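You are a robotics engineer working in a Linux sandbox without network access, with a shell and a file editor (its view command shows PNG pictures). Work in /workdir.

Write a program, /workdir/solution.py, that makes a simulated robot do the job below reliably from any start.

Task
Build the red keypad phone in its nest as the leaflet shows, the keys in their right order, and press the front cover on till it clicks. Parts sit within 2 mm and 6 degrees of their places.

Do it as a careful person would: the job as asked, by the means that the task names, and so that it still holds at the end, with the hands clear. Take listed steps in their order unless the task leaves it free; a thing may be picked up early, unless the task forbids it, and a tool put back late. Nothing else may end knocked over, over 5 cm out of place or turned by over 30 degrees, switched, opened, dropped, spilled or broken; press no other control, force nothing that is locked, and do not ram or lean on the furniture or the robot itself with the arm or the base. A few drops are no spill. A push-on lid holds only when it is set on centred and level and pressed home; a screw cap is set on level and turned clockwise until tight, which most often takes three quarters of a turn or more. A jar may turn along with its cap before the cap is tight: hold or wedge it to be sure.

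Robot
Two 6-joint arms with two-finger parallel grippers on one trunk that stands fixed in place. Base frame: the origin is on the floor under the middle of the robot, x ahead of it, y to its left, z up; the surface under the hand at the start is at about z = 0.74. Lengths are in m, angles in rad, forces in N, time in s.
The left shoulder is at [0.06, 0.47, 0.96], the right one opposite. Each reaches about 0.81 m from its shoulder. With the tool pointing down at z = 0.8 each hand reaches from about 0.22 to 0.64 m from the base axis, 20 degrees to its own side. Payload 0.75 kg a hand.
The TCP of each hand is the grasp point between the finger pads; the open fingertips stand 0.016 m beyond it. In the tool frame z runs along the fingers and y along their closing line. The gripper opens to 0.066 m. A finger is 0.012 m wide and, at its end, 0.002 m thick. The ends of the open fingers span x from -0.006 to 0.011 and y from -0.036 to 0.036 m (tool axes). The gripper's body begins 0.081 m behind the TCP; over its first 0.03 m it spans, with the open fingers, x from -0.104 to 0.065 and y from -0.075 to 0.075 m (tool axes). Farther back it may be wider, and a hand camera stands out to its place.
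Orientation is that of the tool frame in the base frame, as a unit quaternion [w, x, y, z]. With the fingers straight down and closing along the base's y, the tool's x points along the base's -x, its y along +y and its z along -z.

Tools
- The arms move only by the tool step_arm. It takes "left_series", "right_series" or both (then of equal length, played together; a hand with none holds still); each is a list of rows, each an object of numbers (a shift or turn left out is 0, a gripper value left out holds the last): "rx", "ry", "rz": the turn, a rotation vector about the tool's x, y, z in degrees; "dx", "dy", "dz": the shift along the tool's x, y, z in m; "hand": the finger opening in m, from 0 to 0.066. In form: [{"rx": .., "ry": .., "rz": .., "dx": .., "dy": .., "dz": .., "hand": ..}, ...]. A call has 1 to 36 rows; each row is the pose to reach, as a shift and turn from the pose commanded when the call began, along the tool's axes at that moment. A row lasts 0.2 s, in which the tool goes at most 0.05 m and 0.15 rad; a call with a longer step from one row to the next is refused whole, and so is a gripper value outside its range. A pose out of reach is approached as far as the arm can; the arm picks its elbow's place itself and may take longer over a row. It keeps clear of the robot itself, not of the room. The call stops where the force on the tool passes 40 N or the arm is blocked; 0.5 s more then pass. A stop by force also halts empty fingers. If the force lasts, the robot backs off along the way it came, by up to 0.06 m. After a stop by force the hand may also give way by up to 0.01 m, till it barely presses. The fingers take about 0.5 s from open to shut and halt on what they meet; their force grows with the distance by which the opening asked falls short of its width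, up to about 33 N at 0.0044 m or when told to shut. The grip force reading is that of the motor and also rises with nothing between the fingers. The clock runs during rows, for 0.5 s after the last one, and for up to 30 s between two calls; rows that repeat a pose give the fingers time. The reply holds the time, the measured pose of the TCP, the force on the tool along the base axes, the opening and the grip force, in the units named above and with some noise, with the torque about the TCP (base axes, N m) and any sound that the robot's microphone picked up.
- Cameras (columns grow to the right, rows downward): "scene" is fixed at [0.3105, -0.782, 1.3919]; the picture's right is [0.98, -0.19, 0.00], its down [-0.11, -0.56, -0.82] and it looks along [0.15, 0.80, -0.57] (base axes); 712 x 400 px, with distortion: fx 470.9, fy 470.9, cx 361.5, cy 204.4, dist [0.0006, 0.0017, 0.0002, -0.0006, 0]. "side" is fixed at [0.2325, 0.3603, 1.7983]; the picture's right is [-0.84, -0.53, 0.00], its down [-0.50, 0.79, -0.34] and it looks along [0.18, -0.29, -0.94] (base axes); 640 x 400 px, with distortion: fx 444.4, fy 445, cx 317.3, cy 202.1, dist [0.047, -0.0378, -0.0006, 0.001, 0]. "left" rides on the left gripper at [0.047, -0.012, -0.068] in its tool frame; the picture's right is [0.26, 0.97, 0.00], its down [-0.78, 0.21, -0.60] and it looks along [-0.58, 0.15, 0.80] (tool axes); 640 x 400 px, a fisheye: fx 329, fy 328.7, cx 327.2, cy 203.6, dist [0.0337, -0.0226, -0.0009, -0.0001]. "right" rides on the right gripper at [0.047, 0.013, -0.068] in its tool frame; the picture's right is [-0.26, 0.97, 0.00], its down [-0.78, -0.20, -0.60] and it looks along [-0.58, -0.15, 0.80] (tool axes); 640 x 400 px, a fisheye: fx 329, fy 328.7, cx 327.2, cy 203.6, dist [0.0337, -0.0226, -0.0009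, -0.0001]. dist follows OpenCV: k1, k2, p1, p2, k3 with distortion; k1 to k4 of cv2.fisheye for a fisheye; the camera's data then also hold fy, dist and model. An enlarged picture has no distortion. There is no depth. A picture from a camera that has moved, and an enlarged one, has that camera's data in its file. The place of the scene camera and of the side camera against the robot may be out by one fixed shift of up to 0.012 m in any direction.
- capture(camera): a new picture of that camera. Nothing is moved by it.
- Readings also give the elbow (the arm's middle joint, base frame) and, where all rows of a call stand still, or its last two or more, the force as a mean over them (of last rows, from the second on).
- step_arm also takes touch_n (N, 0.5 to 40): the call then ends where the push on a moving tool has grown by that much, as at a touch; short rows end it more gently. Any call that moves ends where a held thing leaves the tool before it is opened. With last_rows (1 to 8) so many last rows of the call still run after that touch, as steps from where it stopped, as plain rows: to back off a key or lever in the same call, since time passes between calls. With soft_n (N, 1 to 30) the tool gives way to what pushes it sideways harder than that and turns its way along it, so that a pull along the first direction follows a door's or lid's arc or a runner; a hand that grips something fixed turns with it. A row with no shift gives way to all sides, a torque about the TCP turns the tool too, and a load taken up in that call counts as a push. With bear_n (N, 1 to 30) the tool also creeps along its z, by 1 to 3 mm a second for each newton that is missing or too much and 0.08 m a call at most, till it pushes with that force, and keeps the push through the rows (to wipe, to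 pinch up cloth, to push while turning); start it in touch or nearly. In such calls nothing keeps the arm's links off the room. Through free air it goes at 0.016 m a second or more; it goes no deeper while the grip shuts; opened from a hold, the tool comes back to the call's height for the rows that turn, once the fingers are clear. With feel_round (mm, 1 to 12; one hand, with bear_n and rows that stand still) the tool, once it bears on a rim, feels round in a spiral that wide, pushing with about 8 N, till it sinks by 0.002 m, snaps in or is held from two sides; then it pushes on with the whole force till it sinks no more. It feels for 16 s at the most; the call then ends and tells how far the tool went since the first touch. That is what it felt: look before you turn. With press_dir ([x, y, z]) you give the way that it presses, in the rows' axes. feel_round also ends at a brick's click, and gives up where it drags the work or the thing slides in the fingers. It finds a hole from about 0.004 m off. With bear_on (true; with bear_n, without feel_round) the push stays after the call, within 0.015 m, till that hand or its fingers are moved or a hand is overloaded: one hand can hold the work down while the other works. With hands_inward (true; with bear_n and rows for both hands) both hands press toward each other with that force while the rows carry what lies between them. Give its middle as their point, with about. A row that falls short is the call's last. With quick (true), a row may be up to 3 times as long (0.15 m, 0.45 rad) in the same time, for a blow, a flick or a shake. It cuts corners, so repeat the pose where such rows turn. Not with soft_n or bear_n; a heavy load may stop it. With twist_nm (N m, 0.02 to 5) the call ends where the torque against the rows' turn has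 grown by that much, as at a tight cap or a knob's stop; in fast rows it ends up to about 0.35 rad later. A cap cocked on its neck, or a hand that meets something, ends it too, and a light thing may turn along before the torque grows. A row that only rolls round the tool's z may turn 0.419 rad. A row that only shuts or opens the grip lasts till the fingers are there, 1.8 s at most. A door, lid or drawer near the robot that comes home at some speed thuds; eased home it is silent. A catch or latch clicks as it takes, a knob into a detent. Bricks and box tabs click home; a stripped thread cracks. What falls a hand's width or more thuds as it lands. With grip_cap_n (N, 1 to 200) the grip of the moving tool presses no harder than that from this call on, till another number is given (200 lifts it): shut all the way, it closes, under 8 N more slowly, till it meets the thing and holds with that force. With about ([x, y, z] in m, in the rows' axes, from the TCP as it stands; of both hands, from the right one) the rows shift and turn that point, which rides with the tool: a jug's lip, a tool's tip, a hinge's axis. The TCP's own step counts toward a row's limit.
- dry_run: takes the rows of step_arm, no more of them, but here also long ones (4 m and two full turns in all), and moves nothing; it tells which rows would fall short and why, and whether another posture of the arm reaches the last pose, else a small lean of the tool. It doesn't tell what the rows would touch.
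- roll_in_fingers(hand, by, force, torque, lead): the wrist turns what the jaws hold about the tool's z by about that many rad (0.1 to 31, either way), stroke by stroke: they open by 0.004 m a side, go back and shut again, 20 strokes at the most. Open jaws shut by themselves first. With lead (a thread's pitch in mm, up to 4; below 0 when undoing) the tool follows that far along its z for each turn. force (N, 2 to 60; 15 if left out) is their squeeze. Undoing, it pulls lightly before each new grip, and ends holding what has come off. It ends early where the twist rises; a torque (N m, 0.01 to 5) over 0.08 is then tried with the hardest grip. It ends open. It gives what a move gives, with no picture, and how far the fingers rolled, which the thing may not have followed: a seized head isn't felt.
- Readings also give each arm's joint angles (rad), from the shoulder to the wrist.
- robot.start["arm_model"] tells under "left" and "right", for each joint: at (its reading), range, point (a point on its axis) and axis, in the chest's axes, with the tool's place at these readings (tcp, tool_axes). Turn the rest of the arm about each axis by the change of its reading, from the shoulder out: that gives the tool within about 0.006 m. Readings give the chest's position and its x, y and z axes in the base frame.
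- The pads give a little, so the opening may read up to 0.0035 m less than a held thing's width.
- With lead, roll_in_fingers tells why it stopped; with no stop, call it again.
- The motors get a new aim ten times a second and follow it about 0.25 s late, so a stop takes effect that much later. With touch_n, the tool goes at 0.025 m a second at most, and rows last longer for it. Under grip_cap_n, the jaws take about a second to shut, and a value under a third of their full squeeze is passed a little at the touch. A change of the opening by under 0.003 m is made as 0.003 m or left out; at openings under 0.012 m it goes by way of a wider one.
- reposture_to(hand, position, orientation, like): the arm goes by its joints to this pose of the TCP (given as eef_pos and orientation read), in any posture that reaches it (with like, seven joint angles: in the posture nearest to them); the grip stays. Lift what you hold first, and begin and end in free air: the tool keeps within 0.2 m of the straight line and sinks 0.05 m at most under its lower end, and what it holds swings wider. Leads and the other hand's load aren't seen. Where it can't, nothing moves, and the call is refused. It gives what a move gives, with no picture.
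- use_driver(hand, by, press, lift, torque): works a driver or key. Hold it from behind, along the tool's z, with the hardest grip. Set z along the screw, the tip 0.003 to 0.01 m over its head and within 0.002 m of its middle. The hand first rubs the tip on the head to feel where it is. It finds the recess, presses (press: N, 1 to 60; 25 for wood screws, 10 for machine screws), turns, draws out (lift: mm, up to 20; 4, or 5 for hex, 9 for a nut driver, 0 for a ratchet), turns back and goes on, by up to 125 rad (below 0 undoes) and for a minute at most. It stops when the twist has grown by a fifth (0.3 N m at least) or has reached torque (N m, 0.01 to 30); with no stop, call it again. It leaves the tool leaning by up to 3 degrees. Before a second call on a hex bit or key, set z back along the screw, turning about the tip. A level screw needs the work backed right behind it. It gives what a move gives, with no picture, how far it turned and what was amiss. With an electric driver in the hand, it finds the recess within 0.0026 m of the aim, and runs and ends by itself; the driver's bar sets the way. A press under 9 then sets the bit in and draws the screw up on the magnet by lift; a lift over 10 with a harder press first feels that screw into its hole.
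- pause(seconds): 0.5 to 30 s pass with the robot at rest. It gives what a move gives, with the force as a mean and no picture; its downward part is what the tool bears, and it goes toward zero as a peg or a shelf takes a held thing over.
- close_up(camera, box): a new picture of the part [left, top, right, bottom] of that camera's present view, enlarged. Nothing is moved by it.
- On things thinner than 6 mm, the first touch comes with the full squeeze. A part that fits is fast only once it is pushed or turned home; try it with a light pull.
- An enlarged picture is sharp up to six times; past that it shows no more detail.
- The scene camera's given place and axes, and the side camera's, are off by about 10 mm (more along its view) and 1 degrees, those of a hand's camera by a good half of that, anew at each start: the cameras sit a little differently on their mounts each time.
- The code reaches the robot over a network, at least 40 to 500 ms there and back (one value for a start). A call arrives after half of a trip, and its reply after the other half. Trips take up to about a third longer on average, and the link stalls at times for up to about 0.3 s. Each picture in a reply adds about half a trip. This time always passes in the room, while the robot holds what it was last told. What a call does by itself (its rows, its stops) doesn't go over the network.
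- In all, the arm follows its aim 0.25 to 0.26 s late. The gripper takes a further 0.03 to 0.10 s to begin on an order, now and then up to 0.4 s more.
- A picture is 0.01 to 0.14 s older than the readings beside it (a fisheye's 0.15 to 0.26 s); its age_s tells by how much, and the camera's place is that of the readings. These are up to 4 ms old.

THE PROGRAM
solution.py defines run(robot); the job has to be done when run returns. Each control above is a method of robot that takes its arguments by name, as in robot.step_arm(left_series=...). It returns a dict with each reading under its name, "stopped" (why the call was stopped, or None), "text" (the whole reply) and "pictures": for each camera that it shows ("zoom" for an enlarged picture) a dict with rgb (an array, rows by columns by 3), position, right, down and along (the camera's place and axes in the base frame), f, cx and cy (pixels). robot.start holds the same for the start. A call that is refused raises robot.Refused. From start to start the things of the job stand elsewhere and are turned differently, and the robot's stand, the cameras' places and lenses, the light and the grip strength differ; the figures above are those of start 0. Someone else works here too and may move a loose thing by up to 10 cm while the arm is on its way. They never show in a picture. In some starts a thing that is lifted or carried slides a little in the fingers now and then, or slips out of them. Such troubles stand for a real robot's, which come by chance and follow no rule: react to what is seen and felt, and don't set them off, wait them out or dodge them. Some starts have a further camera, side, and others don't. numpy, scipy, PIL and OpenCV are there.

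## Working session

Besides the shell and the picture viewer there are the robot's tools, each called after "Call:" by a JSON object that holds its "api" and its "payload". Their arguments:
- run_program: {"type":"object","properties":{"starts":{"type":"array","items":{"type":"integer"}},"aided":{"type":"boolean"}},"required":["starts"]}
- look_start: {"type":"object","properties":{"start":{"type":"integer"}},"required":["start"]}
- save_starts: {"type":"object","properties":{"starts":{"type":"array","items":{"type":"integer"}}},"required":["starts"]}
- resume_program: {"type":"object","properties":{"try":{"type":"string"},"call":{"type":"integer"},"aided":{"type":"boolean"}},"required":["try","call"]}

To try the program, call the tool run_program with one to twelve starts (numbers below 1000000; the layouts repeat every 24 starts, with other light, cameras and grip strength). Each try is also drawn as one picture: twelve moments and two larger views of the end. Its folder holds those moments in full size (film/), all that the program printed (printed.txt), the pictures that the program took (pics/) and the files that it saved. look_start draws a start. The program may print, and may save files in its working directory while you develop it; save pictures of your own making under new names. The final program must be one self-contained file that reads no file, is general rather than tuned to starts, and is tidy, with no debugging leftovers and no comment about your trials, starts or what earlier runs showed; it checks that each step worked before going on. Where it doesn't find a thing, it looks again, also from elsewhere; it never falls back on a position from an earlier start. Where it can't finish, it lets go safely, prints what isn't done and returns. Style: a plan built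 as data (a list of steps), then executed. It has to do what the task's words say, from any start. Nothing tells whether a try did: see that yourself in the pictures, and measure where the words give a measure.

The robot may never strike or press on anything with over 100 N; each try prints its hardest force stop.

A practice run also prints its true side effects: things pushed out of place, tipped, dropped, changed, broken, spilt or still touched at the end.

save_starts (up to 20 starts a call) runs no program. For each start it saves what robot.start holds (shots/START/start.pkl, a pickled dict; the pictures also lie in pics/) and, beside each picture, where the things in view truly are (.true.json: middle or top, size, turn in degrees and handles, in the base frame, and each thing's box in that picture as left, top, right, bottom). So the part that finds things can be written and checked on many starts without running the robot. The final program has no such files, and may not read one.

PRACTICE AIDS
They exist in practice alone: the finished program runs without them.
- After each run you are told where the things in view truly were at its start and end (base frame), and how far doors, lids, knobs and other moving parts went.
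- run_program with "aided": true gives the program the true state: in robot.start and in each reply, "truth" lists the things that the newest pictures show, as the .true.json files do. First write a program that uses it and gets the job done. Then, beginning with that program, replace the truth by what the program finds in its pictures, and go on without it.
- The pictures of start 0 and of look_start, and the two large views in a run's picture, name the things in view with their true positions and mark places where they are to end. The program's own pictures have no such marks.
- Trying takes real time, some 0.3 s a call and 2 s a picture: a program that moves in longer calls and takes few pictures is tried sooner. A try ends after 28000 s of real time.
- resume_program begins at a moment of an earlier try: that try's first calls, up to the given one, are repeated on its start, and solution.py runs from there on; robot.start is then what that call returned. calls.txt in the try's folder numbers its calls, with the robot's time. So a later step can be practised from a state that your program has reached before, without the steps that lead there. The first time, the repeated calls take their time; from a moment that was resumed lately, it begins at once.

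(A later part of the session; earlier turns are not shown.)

```bash
cd /workdir/src; cat 6_planner.py 8_run.py
```

```text
# ---------------------------------------------------------------- planning grasps

WIDEST_GRASP = 0.057
TIP_WIDTH = 0.01
PICK_MARGINS = ((5 * MM, 0.0), (3.5 * MM, 0.6), (2.2 * MM, 1.8))
RELEASE = 4.5 * MM
HOVER = 0.03
STAGING_NEAR = np.array([0.35, 0.02])
STAGING_COST = 5.0
TURNS_LEFT = {"top": 0, "near side": 1, "far side": 1, "foot": 2}
GAZE = unit(TIP - CAMERA_MOUNT["left"][:3, 3] * (1, 0, 1))
BARS = {"front cover": (((24.9, -24), (6.2, 44)), ((-24.9, -24), (6.2, 44)), ((0, -57), (34, 9.9)))}


@dataclass
class Grasp:
    """The tool's pose in a part's frame, the part's width between the fingers, and how poor a grasp that is.

    The fingers reach so deep down the part's sides, which are so thick. A grasp that is askew needs
    more room than its width, and may turn the part till it is held squarely.
    """
    hold: np.ndarray
    width: float
    cost: float = 0.0
    depth: float = 0.0
    thick: float = 0.0
    room: float = 0.0
    square: np.ndarray = None


@dataclass
class Move:
    """A part is taken by this arm with this grasp, and put down in its seat or, for now, on the table."""
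    cost: float
    arm: Arm
    grasp: Grasp
    opening: float
    target: np.ndarray
    to_seat: bool


def shallowness(depth):
    return (3 * MM / np.clip(depth, 0.3 * MM, 4.5 * MM)) ** 2 + 120 * max(1.05 - depth / MM, 0)


def pinches(length, width, thick, leans):
    """Ways to pinch a block across its width, in a frame on the middle of its top: the grasp and the spot pinched."""
    depths = [thick] + ([thick + 1.5 * MM] if thick < 4 * MM else []) + [
        depth for depth in np.array([2.2, 3, 3.7, 4.5, 6]) * MM if depth < thick - 0.9 * MM]
    farthest = length / 2 - 8 * MM
    steps = round(farthest / (7 * MM if width < 0.02 else 12 * MM))
    offsets = np.linspace(-farthest, farthest, 2 * steps + 1) if steps > 0 else [0.0]
    for lean, offset, depth in itertools.product(leans, offsets, depths):
        tool = tool_pose((0, 0, 0), 0, lean)
        downhill = np.array([-np.sign(tool[2, 0] + 1e-9), 0, 0])
        touching = min(TIP_WIDTH, depth / (abs(np.sin(lean)) + 1e-9))
        corner, middle = carry(tool, [TIP + downhill * TIP_WIDTH / 2, TIP + downhill * (TIP_WIDTH - touching) / 2])
        tool[:3, 3] = offset - middle[0], 0, -depth - corner[2]
        cost = shallowness(min(depth, thick + 0.7 * MM)) + 1.5 * (1 - touching / TIP_WIDTH) + 3 * abs(offset) / length
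        yield Grasp(tool, width, cost, depth, thick), np.array([offset, 0, -depth / 2])


def blocks_of(name, face, with_bars):
    """What can be pinched when this face is up: a frame on its top with y across it, its length, width and thickness."""
    shape = SHAPES[name]
    to_part = inverse(pose(FACES[face], -FACES[face] @ shape.middle))
    extent = np.abs(FACES[face] @ shape.size)
    blocks = [((0, 0), extent[:2])] + [np.array(bar) * MM for bar in BARS.get(name, ()) if with_bars]
    for (centre, size), yaw in itertools.product(blocks, range(0, 360, 15 if (name, face) == ("motor", "top") else 90)):
        length, width = size[::-1] if yaw % 180 == 90 else size
        if width < WIDEST_GRASP and (size is blocks[0][1] or width < length):
            yield to_part @ pose(about_z(yaw * DEG), [*centre, extent[2] / 2]), length, width, extent[2]


@functools.cache
def square_grasps(name, face):
    return [replace(grasp, hold=frame @ grasp.hold) for frame, *block in blocks_of(name, face, False)
            for grasp, _ in pinches(*block, np.arange(-45, 46, 5) * DEG)]


def askew_grasps(name, face, source):
    """Grasps with the hand rolled and turned against the part: level with the table, or leaning far for reach."""
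    for frame, length, width, thick in blocks_of(name, face, True):
        up = (source @ frame)[2, :3]
        pitch, bank = np.arctan2(up[0], up[2]), np.arctan2(-up[1], up[2])
        twists = list(itertools.product(np.arange(-24, 25, 8) * DEG, repeat=2))
        for leans, turns in (((-20, 0, 14, 28), [(bank, 0.0)]), ((-50, -42, 25, 34, 41), twists)):
            pinched = pinches(length, width, thick, np.array(leans) * DEG + pitch)
            for (grasp, spot), (roll, skew) in itertools.product(pinched, turns):
                across = width * np.cos(roll)
                room = width / np.cos(skew) - across + 0.025 * np.tan(abs(skew)) + thick * np.tan(abs(roll))
                sunk = pose(None, -UP * width / 2 * np.sin(abs(roll)) * (width > 0.012))
                if across + room < WIDEST_GRASP and abs(roll) + abs(skew) < 41 * DEG:
                    yield Grasp(frame @ turned_about(spot, about_z(skew) @ about_x(roll)) @ sunk @ grasp.hold, across,
                                grasp.cost + 1 + (5 + 150 * width) * np.hypot(roll, skew), grasp.depth, thick, room,
                                frame @ grasp.hold)


def resting(shape, rotation, spot):
    """The pose of a shape that is turned so and touches a surface at this spot."""
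    corners = (shape.corners - shape.middle) @ rotation.T
    return pose(rotation, spot - UP * corners[:, 2].min() - rotation @ shape.middle)


class Planner:
    """Chooses how to take one part and where to put it, in the workplace as it is known now."""

    def __init__(self, place, step):
        self.place, self.step, self.name, self.shape = place, step, step.part, SHAPES[step.part]
        self.others = place.loose_things(step.part)
        self.terrains = [place.table.ground(self.others), relief_of(place.phone, place.nest)]
        self.seat = place.seat_of(step.part)
        tilts = np.array([-1, -0.55, 0.55, 1]) * 1.1 * MM / self.shape.radius if self.shape.radius < 0.03 else ()
        self.seats = [(0.0, self.seat)] + [
            (2 * abs(tilt) * self.shape.radius / MM, resting(self.shape, self.seat[:3, :3] @ about(tilt), self.seat[:3, 3]))
            for about in (about_x, about_y) for tilt in tilts]

    def gaps(self, points):
        return np.minimum(*(terrain.gaps(points) for terrain in self.terrains))

    def posture_cost(self, arm, tool):
        joints = arm.solve(tool, 0.02)
        if joints is None or arm.solve(shifted(tool, UP * HOVER)) is None:
            return np.inf
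        room = self.gaps(carry(tool, PALM)).min()
        if room < 0.003:
            return np.inf
        return (20 * max(joints[1] - 1.14, 0) + 25 * max(1.1 - joints[2], 0) ** 2 + 3 * max(0.55 - joints[4], 0)
                + 0.3 * abs(joints[3]) + 3 * max(abs(joints[5]) - 2.7, 0) + 120 * max(0.018 - room, 0)
                + 3 * (1 + tool[2, 2]) + 5 * (1 + tool[2, :3] @ GAZE) ** 2)

    def pick_cost(self, arm, grasp, source):
        """What speaks against taking the part so, and how far to open the fingers for it."""
        tool, table = source @ grasp.hold, self.place.table.height
        cost = self.posture_cost(arm, tool) if abs(tool[2, 1]) < 0.6 else np.inf
        if cost == np.inf:
            return np.inf, WIDE_OPEN
        tips, foot = carry(tool, finger_points(grasp.width))[:, 2].min(), carry(source, self.shape.corners)[:, 2].min()
        if tips < table - 1.5 * MM:
            return np.inf, WIDE_OPEN
        edges = carry(grasp.hold, TIP + np.outer((-0.5, 0.5), (0, grasp.width, 0))) * (1, 1, 0)
        ground = np.clip(carry(source, edges)[:, 2].min(), table, table + 1.5 * MM)
        depth = min(grasp.depth, grasp.thick + 0.7 * MM)
        cost += shallowness(min(depth, grasp.depth - max(ground - tips, 0))) - shallowness(depth)
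        if foot > table + 2.5 * MM and self.shape.radius < 0.02:
            cost += 5 * max(foot + 1.1 * MM - tips, 0) / MM
        choices = []
        for margin, extra in PICK_MARGINS:
            opening = min(round(grasp.width + grasp.room + 2 * margin, 3), WIDE_OPEN)
            hits = np.clip(-(self.gaps(carry(tool, finger_points(opening))) + 0.8 * MM) / (2.5 * MM), 0, 1)
            choices.append((cost + extra + 6 * hits.max() + 40 * hits.mean(), opening))
        return min(choices)

    def finger_room(self, grasp, target):
        """The least gap under the fingers as they put the part down; below 0 if it has to be let go so much higher."""
        points = np.vstack([finger_points(grasp.width + extra, margin=0.3) for extra in (0.0, RELEASE)])
        return self.gaps(carry(target @ grasp.hold, points)).min()

    def drop(self, grasp, target):
        return max(-self.finger_room(grasp, target), 0.0)

    def put_cost(self, arm, grasp, target, most_drop):
        cost = self.posture_cost(arm, target @ grasp.hold)
        room = self.finger_room(grasp, target) if cost < np.inf else 0.0
        return cost + 1.5 * max(0.6 - room / MM, 0) if room >= -most_drop else np.inf

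    def seating(self, arm, grasp, slack=0.0):
        """The cost of seating the part with this grasp, and its pose then: level, or a little tilted for reach."""
        best = np.inf, self.seat
        for extra, target in self.seats:
            if extra < best[0] - 2:
                cost = (extra + self.put_cost(arm, grasp, target, 0.5 * self.step.guide * MM + slack)
                        + 8 * (1 + (target @ grasp.hold)[2, :3] @ GAZE) ** 2)
                best = min(best, (cost, target), key=lambda way: way[0])
        return best

    def seatings(self):
        """The moves that seat the part, without the cost of picking it up, the cheapest first."""
        moves = []
        for arm, grasp in itertools.product(self.place.arms.values(), square_grasps(self.name, "top")):
            cost, target = self.seating(arm, grasp)
            if cost < np.inf:
                moves.append(Move(grasp.cost + cost, arm, grasp, WIDE_OPEN, target, True))
        if not moves:
            raise Trouble("no arm reaches the seat of the %s" % self.name)
        return sorted(moves, key=lambda move: move.cost)

    def stagings(self):
        """Poses on the table from which the part can go on, as (cost of the rest, pose), the cheapest first."""
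        spots = self.place.table.open_spots(self.shape.radius + 0.025, STAGING_NEAR, self.others)
        options = []
        for spot, yaw, face in itertools.product(spots, np.arange(0, 360, 30) * DEG, faces_of(self.name)):
            target = resting(self.shape, about_z(yaw) @ FACES[face], spot)
            if face == "top":
                rest = min(move.cost + self.pick_cost(move.arm, move.grasp, target)[0] for move in self.seatings[:15])
            else:
                rest = self.seatings[0].cost + 25 * TURNS_LEFT[face]
            options.append((STAGING_COST + rest, target))
            for (axis, about), steps in itertools.product(((1, about_x), (0, about_y)), (-2, -1, 1, 2)):
                lean = steps * min(15 * DEG, 0.01 / np.abs(FACES[face] @ self.shape.size)[axis])
                if face == "top" or (abs(steps), axis) == (1, 1):
                    options.append((STAGING_COST + rest + 2.1 * abs(steps),
                                    resting(self.shape, about_z(yaw) @ about(lean) @ FACES[face], spot)))
        return sorted(options, key=lambda option: option[0])

    def via_table(self, picks, best):
        """The best of a given move and those that follow one of these picks by putting the part on the table."""
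        picks = sorted(picks, key=lambda pick: pick.cost)[:400]
        for rest, target in self.stagings:
            for pick in picks:
                if pick.cost + rest >= best.cost:
                    break
                if target[2, :3] @ pick.grasp.hold[:3, 2] < -0.6:
                    cost = pick.cost + rest + self.put_cost(pick.arm, pick.grasp, target, 6 * MM)
                    if cost < best.cost:
                        best = Move(cost, pick.arm, pick.grasp, pick.opening, target, False)
        return best

    def best_move(self, source, failed):
        """The best move from where the part lies. Grasps like the (hold, blame) pairs that failed count as worse."""
        source = shifted(source, UP * (self.place.table.height - self.place.table.height_under(self.shape, source)))

        def picked(arm, grasp):
            cost, opening = self.pick_cost(arm, grasp, source)
            for other, blame in failed if cost < np.inf else ():
                unlike = difference(grasp.hold, other) / np.repeat([0.012, 0.4], 3)
                cost += blame * np.exp(-unlike @ unlike)
            return Move(grasp.cost + cost, arm, grasp, opening, None, False)

        best = Move(np.inf, None, None, WIDE_OPEN, None, False)
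        for move in self.seatings:
            if move.cost < best.cost:
                pick = picked(move.arm, move.grasp)
                cost = move.cost + pick.cost - move.grasp.cost
                if cost < best.cost:
                    best = Move(cost, move.arm, move.grasp, pick.opening, move.target, True)
        faces = [face for face in faces_of(self.name) if source[2, :3] @ FACES[face][2] > 0.4]
        arms = [arm for arm in self.place.arms.values() if np.linalg.norm((source[:3, 3] - SHOULDER[arm.side])[:2]) < 0.82]
        for grasps_of, extra in ((square_grasps, 3), (functools.partial(askew_grasps, source=source), 9)):
            if best.cost > self.seatings[0].cost + STAGING_COST + extra:
                picks = (picked(arm, grasp) for face in faces for grasp in grasps_of(self.name, face) for arm in arms)
                best = self.via_table([pick for pick in picks if pick.cost < np.inf], best)
        if best.cost == np.inf:
            raise Trouble("no hand can take the %s where it lies" % self.name)
        return best

    def anywhere(self, arm, grasp):
        """A pose on the table for the part as it hangs in the fingers now."""
        rotation = (arm.tool @ inverse(grasp.hold))[:3, :3]
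        spots = self.place.table.open_spots(self.shape.radius + 0.025, STAGING_NEAR, self.others)
        return min((resting(self.shape, about_z(yaw) @ rotation, spot) for spot in spots for yaw in np.arange(24) * 15 * DEG),
                   key=lambda target: self.posture_cost(arm, target @ grasp.hold))

    def move_as_held(self, arm, grasp, to_seat):
        """Where to put the part, given how it has come to sit in the fingers."""
        cost, target = self.seating(arm, grasp, 0.8 * MM)
        best = Move(cost if to_seat else np.inf, arm, grasp, WIDE_OPEN, target, True)
        if best.cost == np.inf:
            best = self.via_table([Move(0.0, arm, grasp, WIDE_OPEN, None, False)], best)
        if best.cost == np.inf:
            raise Trouble("the %s cannot be put down as it is held" % self.name)
        return best


# ---------------------------------------------------------------- pressing

def press_home(place, step):
    raise Trouble("not written")


# ---------------------------------------------------------------- the job

def is_done(place, step):
    return step.part in (place.seated if isinstance(step, Seat) else place.pressed)


def carry_out(place, step):
    if isinstance(step, Seat):
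        Handling(place, step).advance()
    else:
        press_home(place, step)


def work(place):
    """Always go on with the first step that is not done: a part that has left its seat comes up again."""
    while step := next((step for step in PLAN if not is_done(place, step)), None):
        carry_out(place, step)


def run(robot):
    place = Workplace(robot)
    try:
        for side in place.arms:
            place.calibrate(side)
        place.survey()
        work(place)
    except (Trouble, robot.Refused) as trouble:
        print("Stopped: %s. Not done: %s." % (trouble, ", ".join(step.part for step in PLAN if not is_done(place, step))))
    for arm in place.arms.values():
        arm.park()
```

```bash
cd /workdir/src; cat 1_geometry.py 2_models.py
```

```text
"""Build the red keypad phone in its nest.

The hand cameras are calibrated against the fingers and the nest, the parts are found by
fitting their shapes to pictures, and each is carried to its seat and checked there.
Poses are 4 x 4 matrices in the base frame; lengths are in m unless they are marked mm.
"""
import copy
import functools
import itertools
from dataclasses import dataclass, replace

import cv2
import numpy as np
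from scipy.optimize import least_squares
from scipy.spatial.transform import Rotation

cv2.setNumThreads(1)

MM = 0.001
DEG = np.pi / 180
UP = np.array([0.0, 0.0, 1.0])


class Trouble(Exception):
    """Something did not go as it should."""


class Stopped(Trouble):
    """The robot ended a move early."""


class Lost(Trouble):
    """A part is not where it was expected."""


# ---------------------------------------------------------------- poses

def turn(vector):
    """The rotation matrix of a rotation vector."""
    return cv2.Rodrigues(np.array(vector, float))[0]


def turn_vector(matrix):
    return cv2.Rodrigues(np.ascontiguousarray(matrix))[0].ravel()


def about_x(angle):
    c, s = np.cos(angle), np.sin(angle)
    return np.array([[1.0, 0, 0], [0, c, -s], [0, s, c]])


def about_y(angle):
    c, s = np.cos(angle), np.sin(angle)
    return np.array([[c, 0, s], [0, 1.0, 0], [-s, 0, c]])


def about_z(angle):
    c, s = np.cos(angle), np.sin(angle)
    return np.array([[c, -s, 0], [s, c, 0], [0, 0, 1.0]])


def pose(rotation=None, position=(0, 0, 0)):
    result = np.eye(4)
    result[:3, 3] = position
    if rotation is not None:
        result[:3, :3] = rotation
    return result


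def inverse(frame):
    return pose(frame[:3, :3].T, -frame[:3, :3].T @ frame[:3, 3])


def carry(frame, points):
    """Points given in a frame, in the frame that it stands in."""
    return np.asarray(points) @ frame[:3, :3].T + frame[:3, 3]


def shifted(frame, shift):
    return pose(frame[:3, :3], frame[:3, 3] + shift)


def turned_about(point, rotation):
    return pose(rotation, point - rotation @ point)


def twist(numbers):
    """The pose of six numbers: a shift and a rotation vector."""
    return pose(turn(numbers[3:]), numbers[:3])


def difference(first, second):
    """The six numbers that lead from one pose to another, in the axes of the first."""
    step = inverse(first) @ second
    return np.concatenate([step[:3, 3], turn_vector(step[:3, :3])])


def tilt_of(frame):
    return np.arccos(np.clip(frame[2, 2], -1, 1))


def yaw_of(frame):
    return np.arctan2(frame[1, 0], frame[0, 0])


def unit(vector):
    return np.asarray(vector, float) / np.linalg.norm(vector)


def from_quaternion(quaternion):
    w, axis = quaternion[0], np.array(quaternion[1:], float)
    size = np.linalg.norm(axis)
    return turn(axis / max(size, 1e-12) * 2 * np.arctan2(size, w))


def to_quaternion(matrix):
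    vector = turn_vector(matrix)
    angle = np.linalg.norm(vector)
    return [float(np.cos(angle / 2))] + (vector / max(angle, 1e-12) * np.sin(angle / 2)).tolist()


# ---------------------------------------------------------------- kinematics

SHOULDER = {"left": np.array([0.06, 0.47, 0.96]), "right": np.array([0.06, -0.47, 0.96])}
UPPER_ARM = np.array([0.06, 0.0, 0.3])
FOREARM = 0.3
HAND = 0.2
JOINT_MIN = np.array([-3.0, -1.8, 0.45, -2.6, 0.25, -2.95])
JOINT_MAX = np.array([3.0, 1.235, 3.0, 2.6, 2.0, 2.95])
FINGERS_DOWN = np.diag([-1.0, 1.0, -1.0])
TIP = np.array([0.0041, 0.0, 0.0148])


def chain(side, joints):
    """The tool's pose, with the axes of the six joints and a point on each."""
    waist = about_z(joints[0])
    upper = waist @ about_y(joints[1])
    fore = upper @ about_y(joints[2])
    rolled = fore @ about_z(joints[3])
    hand = rolled @ about_y(joints[4]) @ about_z(joints[5])
    shoulder = SHOULDER[side]
    elbow = shoulder + upper @ UPPER_ARM
    wrist = elbow + fore[:, 2] * FOREARM
    axes = np.array([UP, upper[:, 1], fore[:, 1], fore[:, 2], rolled[:, 1], hand[:, 2]])
    points = np.array([shoulder, shoulder, elbow, wrist, wrist, wrist])
    return pose(hand, wrist + hand[:, 2] * HAND), axes, points


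def tool_at(side, joints):
    return chain(side, joints)[0]


def joints_at(side, tool):
    """The joints for a tool pose; the arm is stretched where the pose is too far."""
    wrist = tool[:3, 3] - HAND * tool[:3, 2] - SHOULDER[side]
    upper, crank = np.linalg.norm(UPPER_ARM), np.arctan2(UPPER_ARM[0], UPPER_ARM[2])
    bend = np.arccos(np.clip((wrist @ wrist - upper ** 2 - FOREARM ** 2) / (2 * upper * FOREARM), -1, 1))
    waist = np.arctan2(wrist[1], wrist[0])
    slope = np.arctan2(np.hypot(wrist[0], wrist[1]), wrist[2])
    lift = slope - np.arctan2(FOREARM * np.sin(bend), upper + FOREARM * np.cos(bend)) - crank
    rest = (about_z(waist) @ about_y(lift + bend + crank)).T @ tool[:3, :3]
    return np.array([waist, lift, bend + crank, np.arctan2(rest[1, 2], rest[0, 2]),
                     np.arccos(np.clip(rest[2, 2], -1, 1)), np.arctan2(rest[2, 1], -rest[2, 0])])


def in_range(joints, slack=0.0):
    return bool((joints > JOINT_MIN + slack).all() and (joints < JOINT_MAX - slack).all())


def jacobian(side, joints, point):
    """How a point on the tool moves, and the tool turns, with each joint."""
    _, axes, points = chain(side, joints)
    return np.hstack([np.cross(axes, point - points), axes]).T


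def tool_pose(position, yaw=0.0, lean=0.0):
    """Fingers down, turned about the vertical and leaning about their closing line."""
    return pose(about_z(yaw) @ FINGERS_DOWN @ about_y(lean), position)



# ---------------------------------------------------------------- shapes (given in mm)

COLOURS = {"mat": (66, 150, 153), "white": (228, 226, 212), "dark": (52, 52, 54), "red": (185, 48, 52),
           "green": (52, 130, 72), "blue": (62, 105, 200), "yellow": (232, 180, 60),
           "grey": (170, 170, 165), "navy": (35, 48, 66)}
CORNERS = ((1, 1), (-1, 1), (-1, -1), (1, -1))
WALL_SHADE = 0.62


def rect(width, length, x=0.0, y=0.0, radius=0.0):
    arc = np.linspace(0, 1, 5) if radius else [0]
    return np.array([(x + a * (width / 2 - radius) + radius * np.cos((k + t) * np.pi / 2),
                      y + b * (length / 2 - radius) + radius * np.sin((k + t) * np.pi / 2))
                     for k, (a, b) in enumerate(CORNERS) for t in arc])


def span(x0, x1, y0, y1):
    return rect(abs(x1 - x0), abs(y1 - y0), (x0 + x1) / 2, (y0 + y1) / 2)


def disc(diameter, x=0.0, y=0.0, count=16):
    angles = np.arange(count) * 2 * np.pi / count
    return np.column_stack([x + diameter / 2 * np.cos(angles), y + diameter / 2 * np.sin(angles)])


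def oval(x, y, half_width, half_height):
    ring = disc(2, count=14) * (half_width, half_height) + (x, y)
    return np.vstack([ring, ring[:1]]).ravel()


def stroke(numbers, width):
    """The outline of a pen stroke through x, y, x, y, ..."""
    line = np.reshape(numbers, (-1, 2))
    along = np.gradient(line, axis=0)
    across = along[:, ::-1] * (1, -1) / np.linalg.norm(along, axis=1, keepdims=True) * width / 2
    return np.vstack([line + across, (line - across)[::-1]])


@dataclass
class Slab:
    """An outline drawn up from one height to another, tapering if it has another outline on top."""
    colour: str
    bottom: float
    top: float
    outline: np.ndarray
    holes: tuple = ()
    top_outline: np.ndarray = None
    shade: float = 1.0
    trust: float = 1.0

    def rings(self, height):
        outline = self.outline
        if self.top_outline is not None:
            outline = outline + (self.top_outline - outline) * (height - self.bottom) / (self.top - self.bottom)
        loops = [outline] + [hole[::-1] for hole in self.holes]
        return [np.column_stack([loop, np.full(len(loop), height)]) * MM for loop in loops]


def print_on(colour, height, outline, **options):
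    return Slab(colour, height, height, np.array(outline, float), **options)


def guides(colour, bottom, top, x, y, width, length, arm, chamfer, shade=1.0):
    """The four chamfered corners of a pocket."""
    slabs, thick = [], 1.6
    for a, b in CORNERS:
        def block(x0, x1, y0, y1):
            return span(x + a * (width / 2 + x0), x + a * (width / 2 + x1),
                        y + b * (length / 2 + y0), y + b * (length / 2 + y1))
        slabs += [Slab(colour, bottom, top, block(0, thick, -arm, thick), (), block(chamfer, thick, -arm, thick), shade),
                  Slab(colour, bottom, top, block(-arm, 0, 0, thick), (), block(-arm, 0, chamfer, thick), shade)]
    return slabs


class Shape:
    """A stack of slabs, as faces to paint and edges to look for. Its origin is the middle of its foot."""

    def __init__(self, size, slabs, lettered=False):
        self.size, self.slabs, self.lettered = np.array(size) * MM, slabs, lettered
        self.middle = UP * self.size[2] / 2
        self.radius = np.linalg.norm(self.size) / 2
        self.corners = np.array(list(itertools.product((-0.5, 0.5), (-0.5, 0.5), (0, 1)))) * self.size
        self.colours = np.array([np.array(COLOURS[slab.colour]) * slab.shade * shade
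                                 for slab in slabs for shade in (1, WALL_SHADE)], np.float32)
        levels = sorted({height for slab in slabs for height in (slab.bottom, slab.top)})
        self.caps = [(slab.rings(slab.bottom), slab.rings(slab.top)) for slab in slabs]
        pieces, whole = [], []
        for index, slab in enumerate(slabs):
            cuts = [height for height in levels if slab.bottom <= height <= slab.top]
            pieces += [(index, quad) for low, high in zip(cuts, cuts[1:]) for quad in self.quads(slab, low, high)]
            whole += [(index, quad) for quad in self.quads(slab, slab.bottom, slab.top)]
        self.piece_slab, self.pieces = map(np.array, zip(*pieces))
        self.wall_slab, self.walls = map(np.array, zip(*whole))
        lengths = [len(ring) for rings, _ in self.caps for ring in rings]
        self.previous_wall = np.concatenate([np.roll(np.arange(end - length, end), 1)
                                             for end, length in zip(np.cumsum(lengths), lengths)])
        self.wall_trust = np.array([slab.trust for slab in slabs])[self.wall_slab]

    @staticmethod
    def quads(slab, low, high):
        return [quad for below, above in zip(slab.rings(low), slab.rings(high))
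                for quad in np.stack([below, np.roll(below, -1, 0), np.roll(above, -1, 0), above], axis=1)]


def assembled(frame, things):
    """One shape, in a frame, of (shape, pose) pairs that lie level in it."""
    slabs = []
    for shape, place in things:
        local = inverse(frame) @ place
        height = round(local[2, 3] / MM, 2)

        def moved(outline):
            return None if outline is None else outline @ local[:2, :2].T + local[:2, 3] / MM

        slabs += [Slab(slab.colour, round(slab.bottom + height, 2), round(slab.top + height, 2), moved(slab.outline),
                       tuple(map(moved, slab.holes)), moved(slab.top_outline), slab.shade, slab.trust)
                  for slab in shape.slabs]
    return Shape(things[0][0].size / MM, slabs)


NEST_TOP, SHELL_FLOOR, SHELL_RIM, BOARD_SEAT, BOARD_TOP = 8.3, 1.3, 5.7, 7.1, 1.2
PINS = ((18, 54), (-18, 54), (21, -56), (-21, -56))


def nest_shape():
    top, tall = NEST_TOP, NEST_TOP + 5
    slabs = [Slab("white", 0, top, rect(100, 170.2, radius=1.5)),
             print_on("yellow", top, [(-9.9, 70.5), (9.9, 70.5), (0, 83.1)]),
             Slab("white", top, tall, span(-28.1, 28.1, -62.5, -68.4), (), span(-28.1, 28.1, -64.9, -68.4))]
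    for a, b in CORNERS:
        slabs += [Slab("grey", top, top + 2.2, disc(8, a * 42.3, b * 76.4)),
                  print_on("dark", top + 2.2, disc(2.7, a * 42.3, b * 76.4, 12)),
                  Slab("white", top, tall, span(a * 28.1, a * 34.3, b * 46.7, b * 68.4), (),
                       span(a * 30.6, a * 34.3, b * 46.7, b * 68.4))]
    slabs += [Slab("white", top, tall, span(a * 12.2, a * 28.1, 62.5, 68.4), (), span(a * 12.2, a * 28.1, 64.9, 68.4))
              for a in (1, -1)]
    return Shape((100, 170, top), slabs)


def shell_shape():
    floor, inside = SHELL_FLOOR, rect(53.05, 121.3, radius=4.4)
    slabs = [Slab("red", 0, floor, inside, shade=0.8, trust=0),
             Slab("red", 0, SHELL_RIM, rect(56.3, 124.65, radius=6), (inside,)),
             Slab("red", 2, SHELL_RIM, span(-7, 7, 62.3, 65.7))]
    for a in (-1, 0, 1):
        slabs += [Slab("yellow", floor, 4.6, rect(2, 2, a * 6, 8.8)),
                  print_on("red", floor, rect(14.8, 1, -10.5, 34 + a * 3.5), shade=0.4)]
    for x, y in PINS:
        slabs += [Slab("red", floor, BOARD_SEAT, disc(5.1, x, y), shade=0.9),
                  Slab("red", BOARD_SEAT, 9.9, disc(2.4, x, y, 10), trust=0.5),
                  Slab("red", 9.9, 12, disc(2.4, x, y, 10), (), disc(0.6, x, y, 10), trust=0)]
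    for pocket in ((0, -18, 34.7, 50.7, 6), (-10.5, 34, 20.7, 14.7, 4), (14.5, 34, 10.7, 10.7, 4)):
        slabs += guides("red", floor, 4, *pocket, chamfer=1, shade=0.9)
    return Shape((56, 124, SHELL_RIM), slabs)


def cover_shape():
    outline, inside, window = rect(55.9, 123.9, radius=6), rect(52.8, 120.8, radius=4.4), span(-20.2, 20.2, 15.1, 43)
    return Shape((56, 124, 8), [
        Slab("red", 0, 7.7, outline, (inside,)),
        Slab("dark", 0, 7.7, inside, (inside * 0.99,), trust=0),
        Slab("red", 7.7, 8, outline, (span(-21.85, 21.85, -52, 3.8), window)),
        print_on("dark", 8, span(-24.3, 24.2, 6.7, 46.5), holes=(window,)),
        *(print_on("dark", 8, rect(11.3, 0.9, 0, 52.3 + a * 1.8)) for a in (-1, 0, 1))])


def battery_shape():
    return Shape((34, 50, 5.5), [
        Slab("dark", 0, 5.5, rect(34, 50, radius=1.6)),
        print_on("white", 5.5, span(-16.4, 16.4, -24.45, 18)),
        print_on("blue", 5.5, span(-16.4, 16.4, -10.1, -2.6)),
        print_on("grey", 5.5, span(-10.3, 10.5, -20.5, -13.6), shade=0.8, trust=0),
        *(print_on("yellow", 5.5, rect(4.2, 4.6, a * 6.1, 21.8)) for a in (-1, 0, 1))])


def board_shape():
    top = BOARD_TOP
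    return Shape((50, 118, top), [
        Slab("green", 0, top, rect(50.5, 118.9, radius=3.8), tuple(disc(2.9, x, y, 10) for x, y in PINS)),
        print_on("white", top, span(-23.45, 23.45, -52.1, 4.1)),
        print_on("yellow", top, span(-8, 8, 9, 12.5)),
        *(print_on("grey", top, disc(5.5, a * 14, -2 - b * 11)) for a in (-1, 0, 1) for b in range(5)),
        *guides("white", top, 3.2, 0, 27, 42.7, 34.7, 6, 0.7),
        *guides("white", top, 3.2, 0, 52.4, 14.7, 6.7, 2.5, 0.7)])


def display_shape():
    return Shape((42, 34, 3.5), [
        Slab("white", 0, 3.5, rect(41.75, 33.75, radius=0.6)),
        print_on("navy", 3.5, span(-19.35, 19.35, -10.85, 15.4)),
        print_on("yellow", 3.5, span(-8.45, 8.45, -16.45, -12.3))])


def frame_shape():
    return Shape((49, 64, 2.4), [
        Slab("dark", 0, 2.4, span(-24.65, 24.65, -32, -24.15), (disc(3.2, 21, -29, 12), disc(3.2, -21, -29, 12)), shade=1.3),
        *(Slab("dark", 0, 2.4, span(a * 20.85, a * 24.65, -24.15, 32), (), span(a * 22, a * 24.65, -24.15, 32), 1.2)
          for a in (1, -1)),
        *(Slab("dark", 0, 2.4, rect(41.8, 1.05, 0, -13.57 + 11.02 * k)) for k in range(4)),
        Slab("dark", 0, 2.4, span(-20.9, 20.9, 29.95, 32))])


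SIX = (1.3, 1.5, 0.85, 2.2, 0.1, 2.4, -0.95, 1.9, -1.45, 0.5, -1.45, -0.9, -1, -2.1, 0, -2.48,
       1, -2.1, 1.4, -1, 1.05, -0.1, 0.1, 0.28, -1, -0.2)
HANDSET = (1.55, [(-3.7, -1.65, -2.65, 0.75), (-2.9, 0.88, 2.9, 0.88), (2.65, 0.75, 3.7, -1.65)])
GLYPHS = {  # the pen's width and its strokes
    "1": (1.0, [(0.1, 2.8, 0.1, -2.5), (-1.85, -2.45, 2, -2.45), (-1.85, 1.45, -0.1, 2.45)]),
    "2": (1.0, [(-1.45, 1.15, -1.05, 2.05, 0, 2.35, 1, 2.05, 1.3, 1.2, 0.85, 0.25, -0.9, -1.25, -1.55, -2.3),
                (-2.05, -2.42, 1.92, -2.42)]),
    "3": (1.0, [(-1.45, 1.25, -1, 2.1, 0, 2.35, 1, 2.05, 1.25, 1.2, 0.8, 0.3, -0.65, 0),
                (0, 0, 1.05, -0.45, 1.42, -1.3, 1.05, -2.15, 0, -2.47, -1.05, -2.15, -1.5, -1.3)]),
    "4": (0.95, [(0.87, 2.8, 0.87, -2.85), (-2.25, -1.28, 2.15, -1.28), (-1.8, -1.1, 0.6, 2.6)]),
    "5": (1.0, [(1.7, 2.38, -1.35, 2.38), (-1.2, 2.8, -1.4, -0.35),
                (-1.1, -0.1, 0.2, 0.42, 1.15, 0, 1.48, -1, 1.05, -2.05, 0, -2.43, -1, -2.15, -1.5, -1.45)]),
    "6": (1.0, [SIX]),
    "7": (1.05, [(-2, 2.3, 1.88, 2.3), (1.45, 2.1, 0.3, 0.3, -0.4, -1.4, -0.6, -2.85)]),
    "8": (1.0, [oval(0, 1.28, 1.3, 1.12), oval(0, -1.2, 1.47, 1.25)]),
    "9": (1.0, [-np.array(SIX) - 0.04]),
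    "0": (1.0, [oval(-0.07, 0, 1.45, 2.45)]),
    "*": (0.7, [(-0.07, -0.75, -0.07 + 1.55 * np.sin(k * 72 * DEG), -0.75 + 1.55 * np.cos(k * 72 * DEG))
                for k in range(5)]),
    "#": (0.58, [(-1.55, -2.85, -0.35, 2.75), (0.35, -2.85, 1.55, 2.75),
                 (-1.95, 0.88, 2.15, 0.88), (-2.15, -1.08, 1.98, -1.08)]),
    "call": HANDSET,
    "OK": (0.8, [oval(-2.05, 0, 1.65, 1.73), (0.93, 2, 0.93, -2.08), (1.2, -0.5, 3.7, 2), (2.1, 0.1, 3.8, -2.08)]),
    "end": HANDSET}
KEY_GROUNDS = {"call": "green", "OK": "dark", "end": "red"}


def row_shape(keys):
    top = 6.2
    slabs = [Slab("white", 0, 3, rect(41, 9, radius=1.2))]
    for x, key in zip((-14, 0, 14), keys):
        slabs.append(Slab("white", 3, top, rect(13, 9, x, 0, 1.5)))
        if key in KEY_GROUNDS:
            slabs.append(print_on(KEY_GROUNDS[key], top, rect(11.6, 7.55, x, 0, 0.8), shade=1.25))
        width, strokes = GLYPHS[key]
        slabs += [print_on("white" if key in KEY_GROUNDS else "dark", top, stroke(line, width) + (x, 0), trust=0.7)
                  for line in strokes]
    return Shape((41, 9, top), slabs, lettered=keys[0] not in KEY_GROUNDS)


def capped_shape(size, colour, outline, cap_colour, cap, trust=1.0):
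    return Shape(size, [Slab(colour, 0, size[2], outline, trust=trust), print_on(cap_colour, size[2], cap)])


def finger_section(back, side, opening, margin=0.0):
    """A finger's cross-section, so many mm behind its tip, in the tool's x and y."""
    inner, middle = opening / MM / 2 - 0.2, TIP[0] / MM
    return span(middle - 5 - 0.368 * back - margin, middle + 5 + 0.199 * back + margin,
                side * (inner + 0.103 * back - margin), side * (inner + 1.45 + 0.448 * back + margin))


def fingers_shape(opening, near, far, margin=0.0):
    """Both fingers in the tool's frame, between two distances behind their tips."""
    tip = TIP[2] / MM
    return Shape((30, 60, 30), [
        Slab("dark", tip - far, tip - near + margin, finger_section(far, side, opening, margin), (),
             finger_section(near, side, opening, margin), 0.8) for side in (1, -1)])


NEST = nest_shape()
SHAPES = {
    "back shell": shell_shape(),
    "motor": capped_shape((10, 10, 5), "white", disc(9.6, count=24), "blue", disc(7.56, count=24), 0.25),
    "speaker": capped_shape((20, 14, 5), "dark", rect(19.65, 13.8, radius=3), "white", rect(15.1, 9, radius=3)),
    "battery": battery_shape(),
    "board": board_shape(),
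    "earpiece": capped_shape((14, 6, 3.5), "dark", rect(13.6, 5.7, radius=1), "yellow", rect(12.7, 4.9, radius=0.6)),
    "display": display_shape(),
    "key frame": frame_shape(),
    "call row": row_shape(("call", "OK", "end")),
    "row 123": row_shape("123"),
    "row 456": row_shape("456"),
    "row 789": row_shape("789"),
    "row *0#": row_shape("*0#"),
    "front cover": cover_shape()}
```

```bash
cd /workdir/src; cat 5_finding.py; cat ../dev/hook.py; cat ../dev/x4.py ../dev/build.sh ../dev/ed.py
```

```text
# ---------------------------------------------------------------- finding parts

DIGIT_ROWS = tuple(name for name in SHAPES if name.startswith("row "))
SYMMETRY = {"motor": 360, "speaker": 2, "earpiece": 2}
LEAST_SCORE = 0.42
LEAST_LIKENESS = {"back shell": 0.35, "key frame": 0.4, "motor": 0.55, "display": 0.3}
SMALL = 0.025


def family_of(name):
    """The parts that look like this one but for their print."""
    return {other: SHAPES[other] for other in (DIGIT_ROWS if name in DIGIT_ROWS else [name])}


def faces_of(name):
    """The faces that a part may have on top: only small ones are looked for when they have fallen over."""
    return list(FACES) if SHAPES[name].radius < SMALL else ["top"]


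def face_up(place):
    return max(FACES, key=lambda face: place[2, :3] @ FACES[face][2])


def middle_of(name, estimate):
    return carry(estimate.pose, SHAPES[name].middle)


def squared_up(name, estimate, like):
    """Of the poses in which a symmetric part looks the same, the one that is turned most like another."""
    step = 2 * np.pi / SYMMETRY.get(name, 1)
    spin = about_z(np.round(yaw_of(inverse(estimate.pose) @ like) / step) * step)
    both = np.kron(np.eye(2), spin)
    return Estimate(estimate.pose @ pose(spin), both.T @ estimate.covariance @ both, estimate.score)


def conviction(picture, name, estimate):
    """How well a picture bears out a part, from 0 to 1."""
    shape = SHAPES[name]
    if estimate.score < LEAST_SCORE:
        return 0.0
    if unit(carry(inverse(estimate.pose), picture.camera[:3, 3]))[2] < 0.35:
        alike, least = standing_out(picture, shape, estimate.pose), max(0.5, 0.33 / estimate.score)
    else:
        alike, least = likeness(picture, shape, estimate.pose), LEAST_LIKENESS.get(name, 0.65)
    return estimate.score * alike if alike > least else 0.0


def rests_near(name, estimate, height):
    return -0.014 < carry(estimate.pose, SHAPES[name].corners)[:, 2].min() - height < 0.035


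def sightings_in(pictures, family, face, height, allowed):
    """The convincing sightings of a family's members, as (conviction, name, estimate)."""
    shape = next(iter(family.values()))
    guesses = [(guess, picture) for picture in pictures
               for guess in search(picture, shape, face, height + 0.004, allowed, 2 + len(family))]
    sightings = []
    for guess, picture in sorted(guesses, key=lambda pair: -pair[0].score)[:6 + 5 * len(family)]:
        name, seen = recognise(picture, family, guess)
        if rests_near(name, seen, height) and allowed(middle_of(name, seen)):
            sightings.append((conviction(picture, name, seen), name, seen))
    return [sighting for sighting in sightings if sighting[0] > 0]


def find_parts(pictures, names, known, table, with_nest=False):
    """For each of the named parts that the pictures seem to show, where it may be, the likeliest place first."""
    found = {}
    for upright, name in itertools.product((True, False), sorted(names, key=lambda name: -SHAPES[name].radius)):
        if name in found:
            continue
        others = {**known, **{other: places[0] for other, places in found.items() if face_up(places[0].pose) == "top"}}
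        allowed = table.may_hold(SHAPES[name], [(SHAPES[other], seen.pose) for other, seen in others.items()], with_nest)
        family = family_of(name) if upright else {name: SHAPES[name]}
        sightings = [sighting for face in faces_of(name) if (face == "top") == upright
                     for sighting in sightings_in(pictures, family, face, table.height, allowed)]
        for _, member, seen in sorted(sightings, key=lambda sighting: -sighting[0]):
            if member in names and all(np.linalg.norm((seen.pose - other.pose)[:2, 3]) > 0.015
                                       for other in found.get(member, ())):
                found.setdefault(member, []).append(seen)
    return found


def tilted_variants(name, guess):
    """A guess, and for a small part the same one leaning steeply to each side."""
    middle = SHAPES[name].middle
    axes = [guess.pose[:3, :3].T @ axis for axis in (guess.pose[:3, 0], np.cross(UP, guess.pose[:3, 0]))]
    leans = [turn(axis * angle) for axis in axes for angle in (-45 * DEG, 45 * DEG) if SHAPES[name].radius < SMALL]
    return [guess] + [Estimate(guess.pose @ turned_about(middle, lean), spread(3 * MM, 15 * DEG)) for lean in leans]


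def in_both(pictures, name, guess, behind):
    """A part as two pictures from different sides show it: (conviction, name, estimate)."""
    first, second = pictures
    name, seen = recognise(first, family_of(name), guess, behind)
    if seen.score < LEAST_SCORE:
        return 0.0, name, seen
    shape, ray = SHAPES[name], unit(seen.pose[:3, 3] - first.camera[:3, 3])
    depths = (0.0, -4 * MM, 4 * MM) if shape.radius < SMALL else (0.0,)
    other = max((fit(second, shape, Estimate(shifted(seen.pose, ray * depth), spread(4 * MM, 6 * DEG)), behind)
                 for depth in depths), key=lambda estimate: estimate.score)
    both = fused(seen, other)
    return min(conviction(picture, name, fit(picture, shape, Estimate(both.pose, spread(0.5 * MM, DEG)), behind))
               for picture in pictures), name, both


def study(pictures, name, guess, height, behind=()):
    """The best account of what lies near a guess, from two close pictures."""
    centre, shape = middle_of(name, guess), SHAPES[name]
    best = max((in_both(order, name, guess, behind) for order in (pictures, pictures[::-1])), key=lambda b: b[0])
    for face, order in itertools.product(faces_of(name), (pictures, pictures[::-1])):
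        if best[0] > 0.4 and tilt_of(best[2].pose) < 35 * DEG:
            break
        for other in search(order[0], shape, face, max(centre[2] - shape.middle[2], height), count=1,
                            allowed=lambda points: np.linalg.norm((points - centre)[:, :2], axis=1) < 0.025):
            for variant in tilted_variants(name, other):
                best = max(best, in_both(order, name, variant, behind), key=lambda b: b[0])
    return best


# ---- dev hooks
import pickle,os,time,traceback,sys,copy
np.set_printoptions(linewidth=220,suppress=True,precision=1)
META=[]; SEEN=[]; LOGF=open('log.txt','w'); G=dict(calls=0,t=0,truth={},sounds=[])
TRUE={'red back shell':'back shell','white battery':'battery','ringer speaker':'speaker','vibration motor':'motor','motor':'motor','earpiece':'earpiece','keypad board':'board','key frame':'key frame','small display':'display','red front cover':'front cover','call key row':'call row','key row one to three':'row 123','key row four to six':'row 456','key row seven to nine':'row 789','star key row':'row *0#'}
def log(*a): print('%4d %6.1f'%(G['calls'],G['t']),*a,file=LOGF,flush=True)
def dump(name,x): pickle.dump(x,open(name,'wb'))
def P(p): return '[%.1f %.1f %.1f|y%.1f t%.1f]'%(*(p[:3,3]*1e3),yaw_of(p)/DEG,tilt_of(p)/DEG)
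def D(a,b):
    d=difference(a,b); return '(%.2f %.2f %.2f|%.1f %.1f %.1f)'%(*(d[:3]*1e3),*(d[3:]/DEG))
class Proxy:
    def __init__(s,r): s.r=r; s.start=r.start; s.Refused=r.Refused
    def __getattr__(s,n):
        f=getattr(s.r,n)
        def g(**k):
            x=f(**k); G['calls']+=1; G['t']=x.get('time',G['t'])
            if x.get('truth'): G['truth']=x['truth']
            extra={a:b for a,b in x.items() if 'joints allow' not in a and 'cx and cy' not in a and not a.startswith(('left_','right_','chest')) and a not in('time','text','pictures','truth','stopped','stops so far')}
            if extra or x.get('stopped'): log('   !!',n,x.get('stopped'),str(extra)[:300])
            return x
        return g
def truth(name):
    T=G['truth']
    for t in (T if isinstance(T,list) else []):
        if TRUE.get(t.get('name'))==name: return 'T[%.0f %.0f %.0f|y%.0f t%.0f]'%(t['centre'][0]*1e3,t['centre'][1]*1e3,t['foot_top_z'][0]*1e3,t['yaw'],t['tilt'])
_photo=Arm.photo
def photo(self,*a,**k):
    p=_photo(self,*a,**k); p.number=len(META); G['pic']=p.number
    META.append(dict(side=self.side,focal=p.focal,centre=p.centre,camera=p.camera,read=self.read_joints,opening=self.opening,tool=self.tool,time=self.reply['time'],by=sys._getframe(1).f_code.co_name,truth=G['truth']))
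    dump('meta.pkl',META); return p
Arm.photo=photo
def wrap(cls,name,after=None,before=None):
    f=getattr(cls,name)
    def g(self,*a,**k):
        if before: before(self,*a,**k)
        c,t=G['calls'],time.process_time()
        try: r=f(self,*a,**k)
        except Trouble as e:
            if not getattr(e,'told',0): log('  TROUBLE in',name,type(e).__name__,e,'pic',G.get('pic')); e.told=1
            raise
        G['n'],G['cpu']=G['calls']-c,time.process_time()-t
        if after: after(self,r,*a,**k)
        return r
    setattr(cls,name,g)
def note(name,p): SEEN.append((G.get('pic'),name,p)); dump('seen.pkl',SEEN)
def mv(m):
    h=m.grasp.hold
    return '%s%s%s c%.1f w%.0f o%.0f lean%.0f tip%s'%(m.arm.side[0],'' if m.grasp.square is None else '~','>seat' if m.to_seat else '>'+face_up(m.target),m.cost,m.grasp.width*1e3,m.opening*1e3,np.degrees(np.arcsin(h[2,0])),carry(h,TIP)*1e3)+' tool tilt %.0f'%(180-tilt_of(m.target@h)/DEG)+' '+P(m.target)
def cal_after(w,r,side):
    c=w.calibration; n=c.numbers; k=12*list(w.arms).index(side)
    log('cal',side,'off',n[k:k+6]/DEG,'mount',n[k+6:k+9]*1e3,n[k+9:k+12]/DEG,'nest',P(c.nest),'res',np.sqrt((c.misses(n)[30:].reshape(-1,6)**2).mean(1)))
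wrap(Workplace,'calibrate',cal_after)
wrap(Workplace,'survey',lambda w,r:log('survey pic',G['pic'],'cpu %.0f missing'%G['cpu'],[n for n in SEATS if n not in w.loose and n not in w.seated]))
def insp(w,r,name,guess):
    s=w.loose[name][0] if r else guess
    note(name,s.pose); log(' inspect',name,r,'pic',G['pic'],P(s.pose),'%.2f'%s.score,'off '+D(w.seat_of(name),s.pose)+' ps %.2f'%G['ps'] if np.linalg.norm((w.seat_of(name)-s.pose)[:3,3])<0.03 else '','cpu %.1f'%G['cpu'],truth(name))
wrap(Workplace,'inspect',insp)
wrap(Workplace,'look_round',lambda w,r,name,c:log(' look_round',name,len(r)))
wrap(Planner,'best_move',lambda s,r,*a:log(' plan',mv(r),'cpu %.1f'%G['cpu']))
wrap(Planner,'move_as_held',lambda s,r,*a:log(' as held',mv(r),'drop %.1f'%(s.drop(r.grasp,r.target)*1e3)))
def sight(h,r,pic,g,*x): note(h.name,r.pose); log('  see pic',G['pic'],P(r.pose),'%.2f'%r.score,'d',D(g[0].pose,r.pose),truth(h.name) or '')
wrap(Handling,'sight',sight)
def sup(h,r):
    s=h.place.seat_of(h.name); p=h.arm.tool@h.held.pose; note(h.name,p); log('  phone pic',G['pic'],D(s,r@s),'%.2f'%G.get('ps',0),'part off',D(r@s,p),truth(h.name) or '')
wrap(Handling,'sight_phone',sup)
_fit=fit
def fit(pic,shape,*a,**k):
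    r=_fit(pic,shape,*a,**k)
    if shape.size[1]>0.16: G['ps']=r.score
    return r
_rev=Workplace.review
def review(w,*a):
    b=set(w.seated); _rev(w,*a)
    if b-set(w.seated): log(' STRUCK OFF',b-set(w.seated))
Workplace.review=review
wrap(Arm,'settle',lambda a,r,*x,**k:log('  settle n',G['n'],'miss',r*np.repeat([1e3,1/DEG],3)))
wrap(Arm,'land',lambda a,r,g,p,*x:log('  land short %.1f'%(r*1e3),'miss',a.miss(g,p)*np.repeat([1e3,1/DEG],3),'q',a.joints[1:3]/DEG))
wrap(Arm,'grip',lambda a,r,o,*x,**k:log('  grip %.1f -> %.1f'%(o*1e3,a.opening*1e3),'F',a.reply[a.side+'_grasp_force']))
for n in('pick','put_on_table','put_in_seat','recover'): wrap(Handling,n,None,lambda h,*a,n=n:log(' >',n))
wrap(Handling,'advance')
wrap(Workplace,'note_seated',lambda w,r,n,s:log(' SEATED',n,D(w.seat_of(n),s.pose)))
_carry_out=carry_out
def save_state(place,tag):
    keep=[(a,a.robot) for a in place.arms.values()]; over=place.overviews; place.overviews=[]
    for a,_ in keep: a.robot=None
    def plain(o):
        if isinstance(o,np.ndarray): return o
        if isinstance(o,dict): return {k:plain(v) for k,v in o.items()}
        if isinstance(o,(list,tuple)): return type(o)(plain(v) for v in o)
        if isinstance(o,Arm): return ('ARM',o.side)
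        if isinstance(o,Estimate): return ('EST',o.pose,o.covariance,o.score)
        return o
    t=place.table; c=place.calibration
    S=dict(calls=G['calls'],place={k:plain(v) for k,v in vars(place).items() if k not in('table','arms','calibration','robot','phone')},
      table=dict(height=t.height,bare=np.packbits(t.bare),seen=np.packbits(t.seen),leaflet=t.leaflet[::4,::4]),cal={k:plain(v) for k,v in vars(c).items() if k!='arms'},
      arms={s:{k:v for k,v in vars(a).items() if k not in('robot','table','lens','reply')} for s,a in place.arms.items()},lens={s:{k:v for k,v in a.lens.items() if k!='rgb'} for s,a in place.arms.items()})
    dump('state_%s.pkl'%tag,S); place.overviews=over
    for a,r in keep: a.robot=r
def load_state(robot,path):
    S=pickle.load(open(path,'rb')); G['calls']=S['calls']
    robot.start=dict(robot.start); robot.start['pictures']={s:dict(l,rgb=np.zeros((400,640,3),np.uint8)) for s,l in S['lens'].items()}
    if 'left_eef_pos' not in robot.start or 'right_eef_pos' not in robot.start: robot.start.update({k:v for k,v in robot.pause(seconds=0.5).items() if k!='pictures'})
    w=Workplace(robot)
    def back(o):
        if isinstance(o,tuple) and len(o) and isinstance(o[0],str) and o[0]=='ARM': return w.arms[o[1]]
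        if isinstance(o,tuple) and len(o) and isinstance(o[0],str) and o[0]=='EST': return Estimate(*o[1:])
        if isinstance(o,dict): return {k:back(v) for k,v in o.items()}
        if isinstance(o,(list,tuple)): return type(o)(back(v) for v in o)
        return o
    vars(w).update(back(S['place'])); vars(w.calibration).update(back(S['cal']))
    for s,a in w.arms.items(): vars(a).update(S['arms'][s])
    if isinstance(w.seated,list):
        names,w.seated=w.seated,{}
        for n in names: w.seated[n]=w.seat_of(n)
    w.phone=w.phone_without()
    t=w.table; t.height=S['table']['height']
    for k in('bare','seen'): setattr(t,k,np.unpackbits(S['table'][k])[:t.bare.size].reshape(t.bare.shape)>0)
    t.leaflet=np.repeat(np.repeat(S['table']['leaflet'],4,0),4,1); t.nest=t.footprint(NEST,w.nest); t.furnish(w.loose_things())
    return w
def carry_out(place,step):
    k=PLAN.index(step)
    if k>=G.get('last',99): raise Trouble('last')
    if k!=G.get('k'):
        if not os.path.exists('state_%d.pkl'%k): save_state(place,k)
        log('=====',k,step.part,'(resume at call %d)'%G['calls']); G['k']=k
    _carry_out(place,step)
_run=run
def run(robot):
    try: _run(Proxy(robot))
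    except Exception: log(traceback.format_exc()); print(traceback.format_exc()[-600:])
    log('END cpu %.0f'%time.process_time())
CALLF=open('calls.log','w')
_play=Arm.play
def play(self,aims,opening=None,**k):
    try: _play(self,aims,opening,**k)
    finally:
        r=self.reply; print('%4d %6.1f %s %-8s n%d'%(G['calls'],G['t'],self.side[0],sys._getframe(1).f_code.co_name,len(aims)),'aim',np.round(aims[-1]/DEG,2).tolist(),'r-a',np.round((self.read_joints-aims[-1])/DEG,2).tolist(),'tip',np.round(carry(self.tool,TIP)*1e3,1).tolist(),'F',r[self.side+'_force'],file=CALLF,flush=True)
        if G.get('text'): print(r['text'],file=CALLF)
Arm.play=play
def resume(path,last=99):
    def run(robot):
        robot=Proxy(robot)
        try:
            w=load_state(robot,'/workdir/runs/'+path)
            G['last']=last; work(w)
        except Trouble as e: log('STOP',e)
        except Exception: log(traceback.format_exc()); print(traceback.format_exc()[-300:])
        log('END cpu %.0f'%time.process_time())
    return run
MOVES_PER_PART=5
#!/bin/bash
cat /workdir/src/*.py "$@" > /workdir/solution.py
def sub(path,old,new,n=1):
    path='/workdir/src/'+[f for f in __import__('os').listdir('/workdir/src') if f.startswith(str(path))][0]
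    s=open(path).read(); assert s.count(old)>=1,(path,old); open(path,'w').write(s.replace(old,new) if n==0 else s.replace(old,new,n))
def between(path,a,b,new):
    path='/workdir/src/'+[f for f in __import__('os').listdir('/workdir/src') if f.startswith(str(path))][0]
    s=open(path).read(); i=s.index(a); j=s.index(b,i) if b else len(s); open(path,'w').write(s[:i]+new+s[j:])
```

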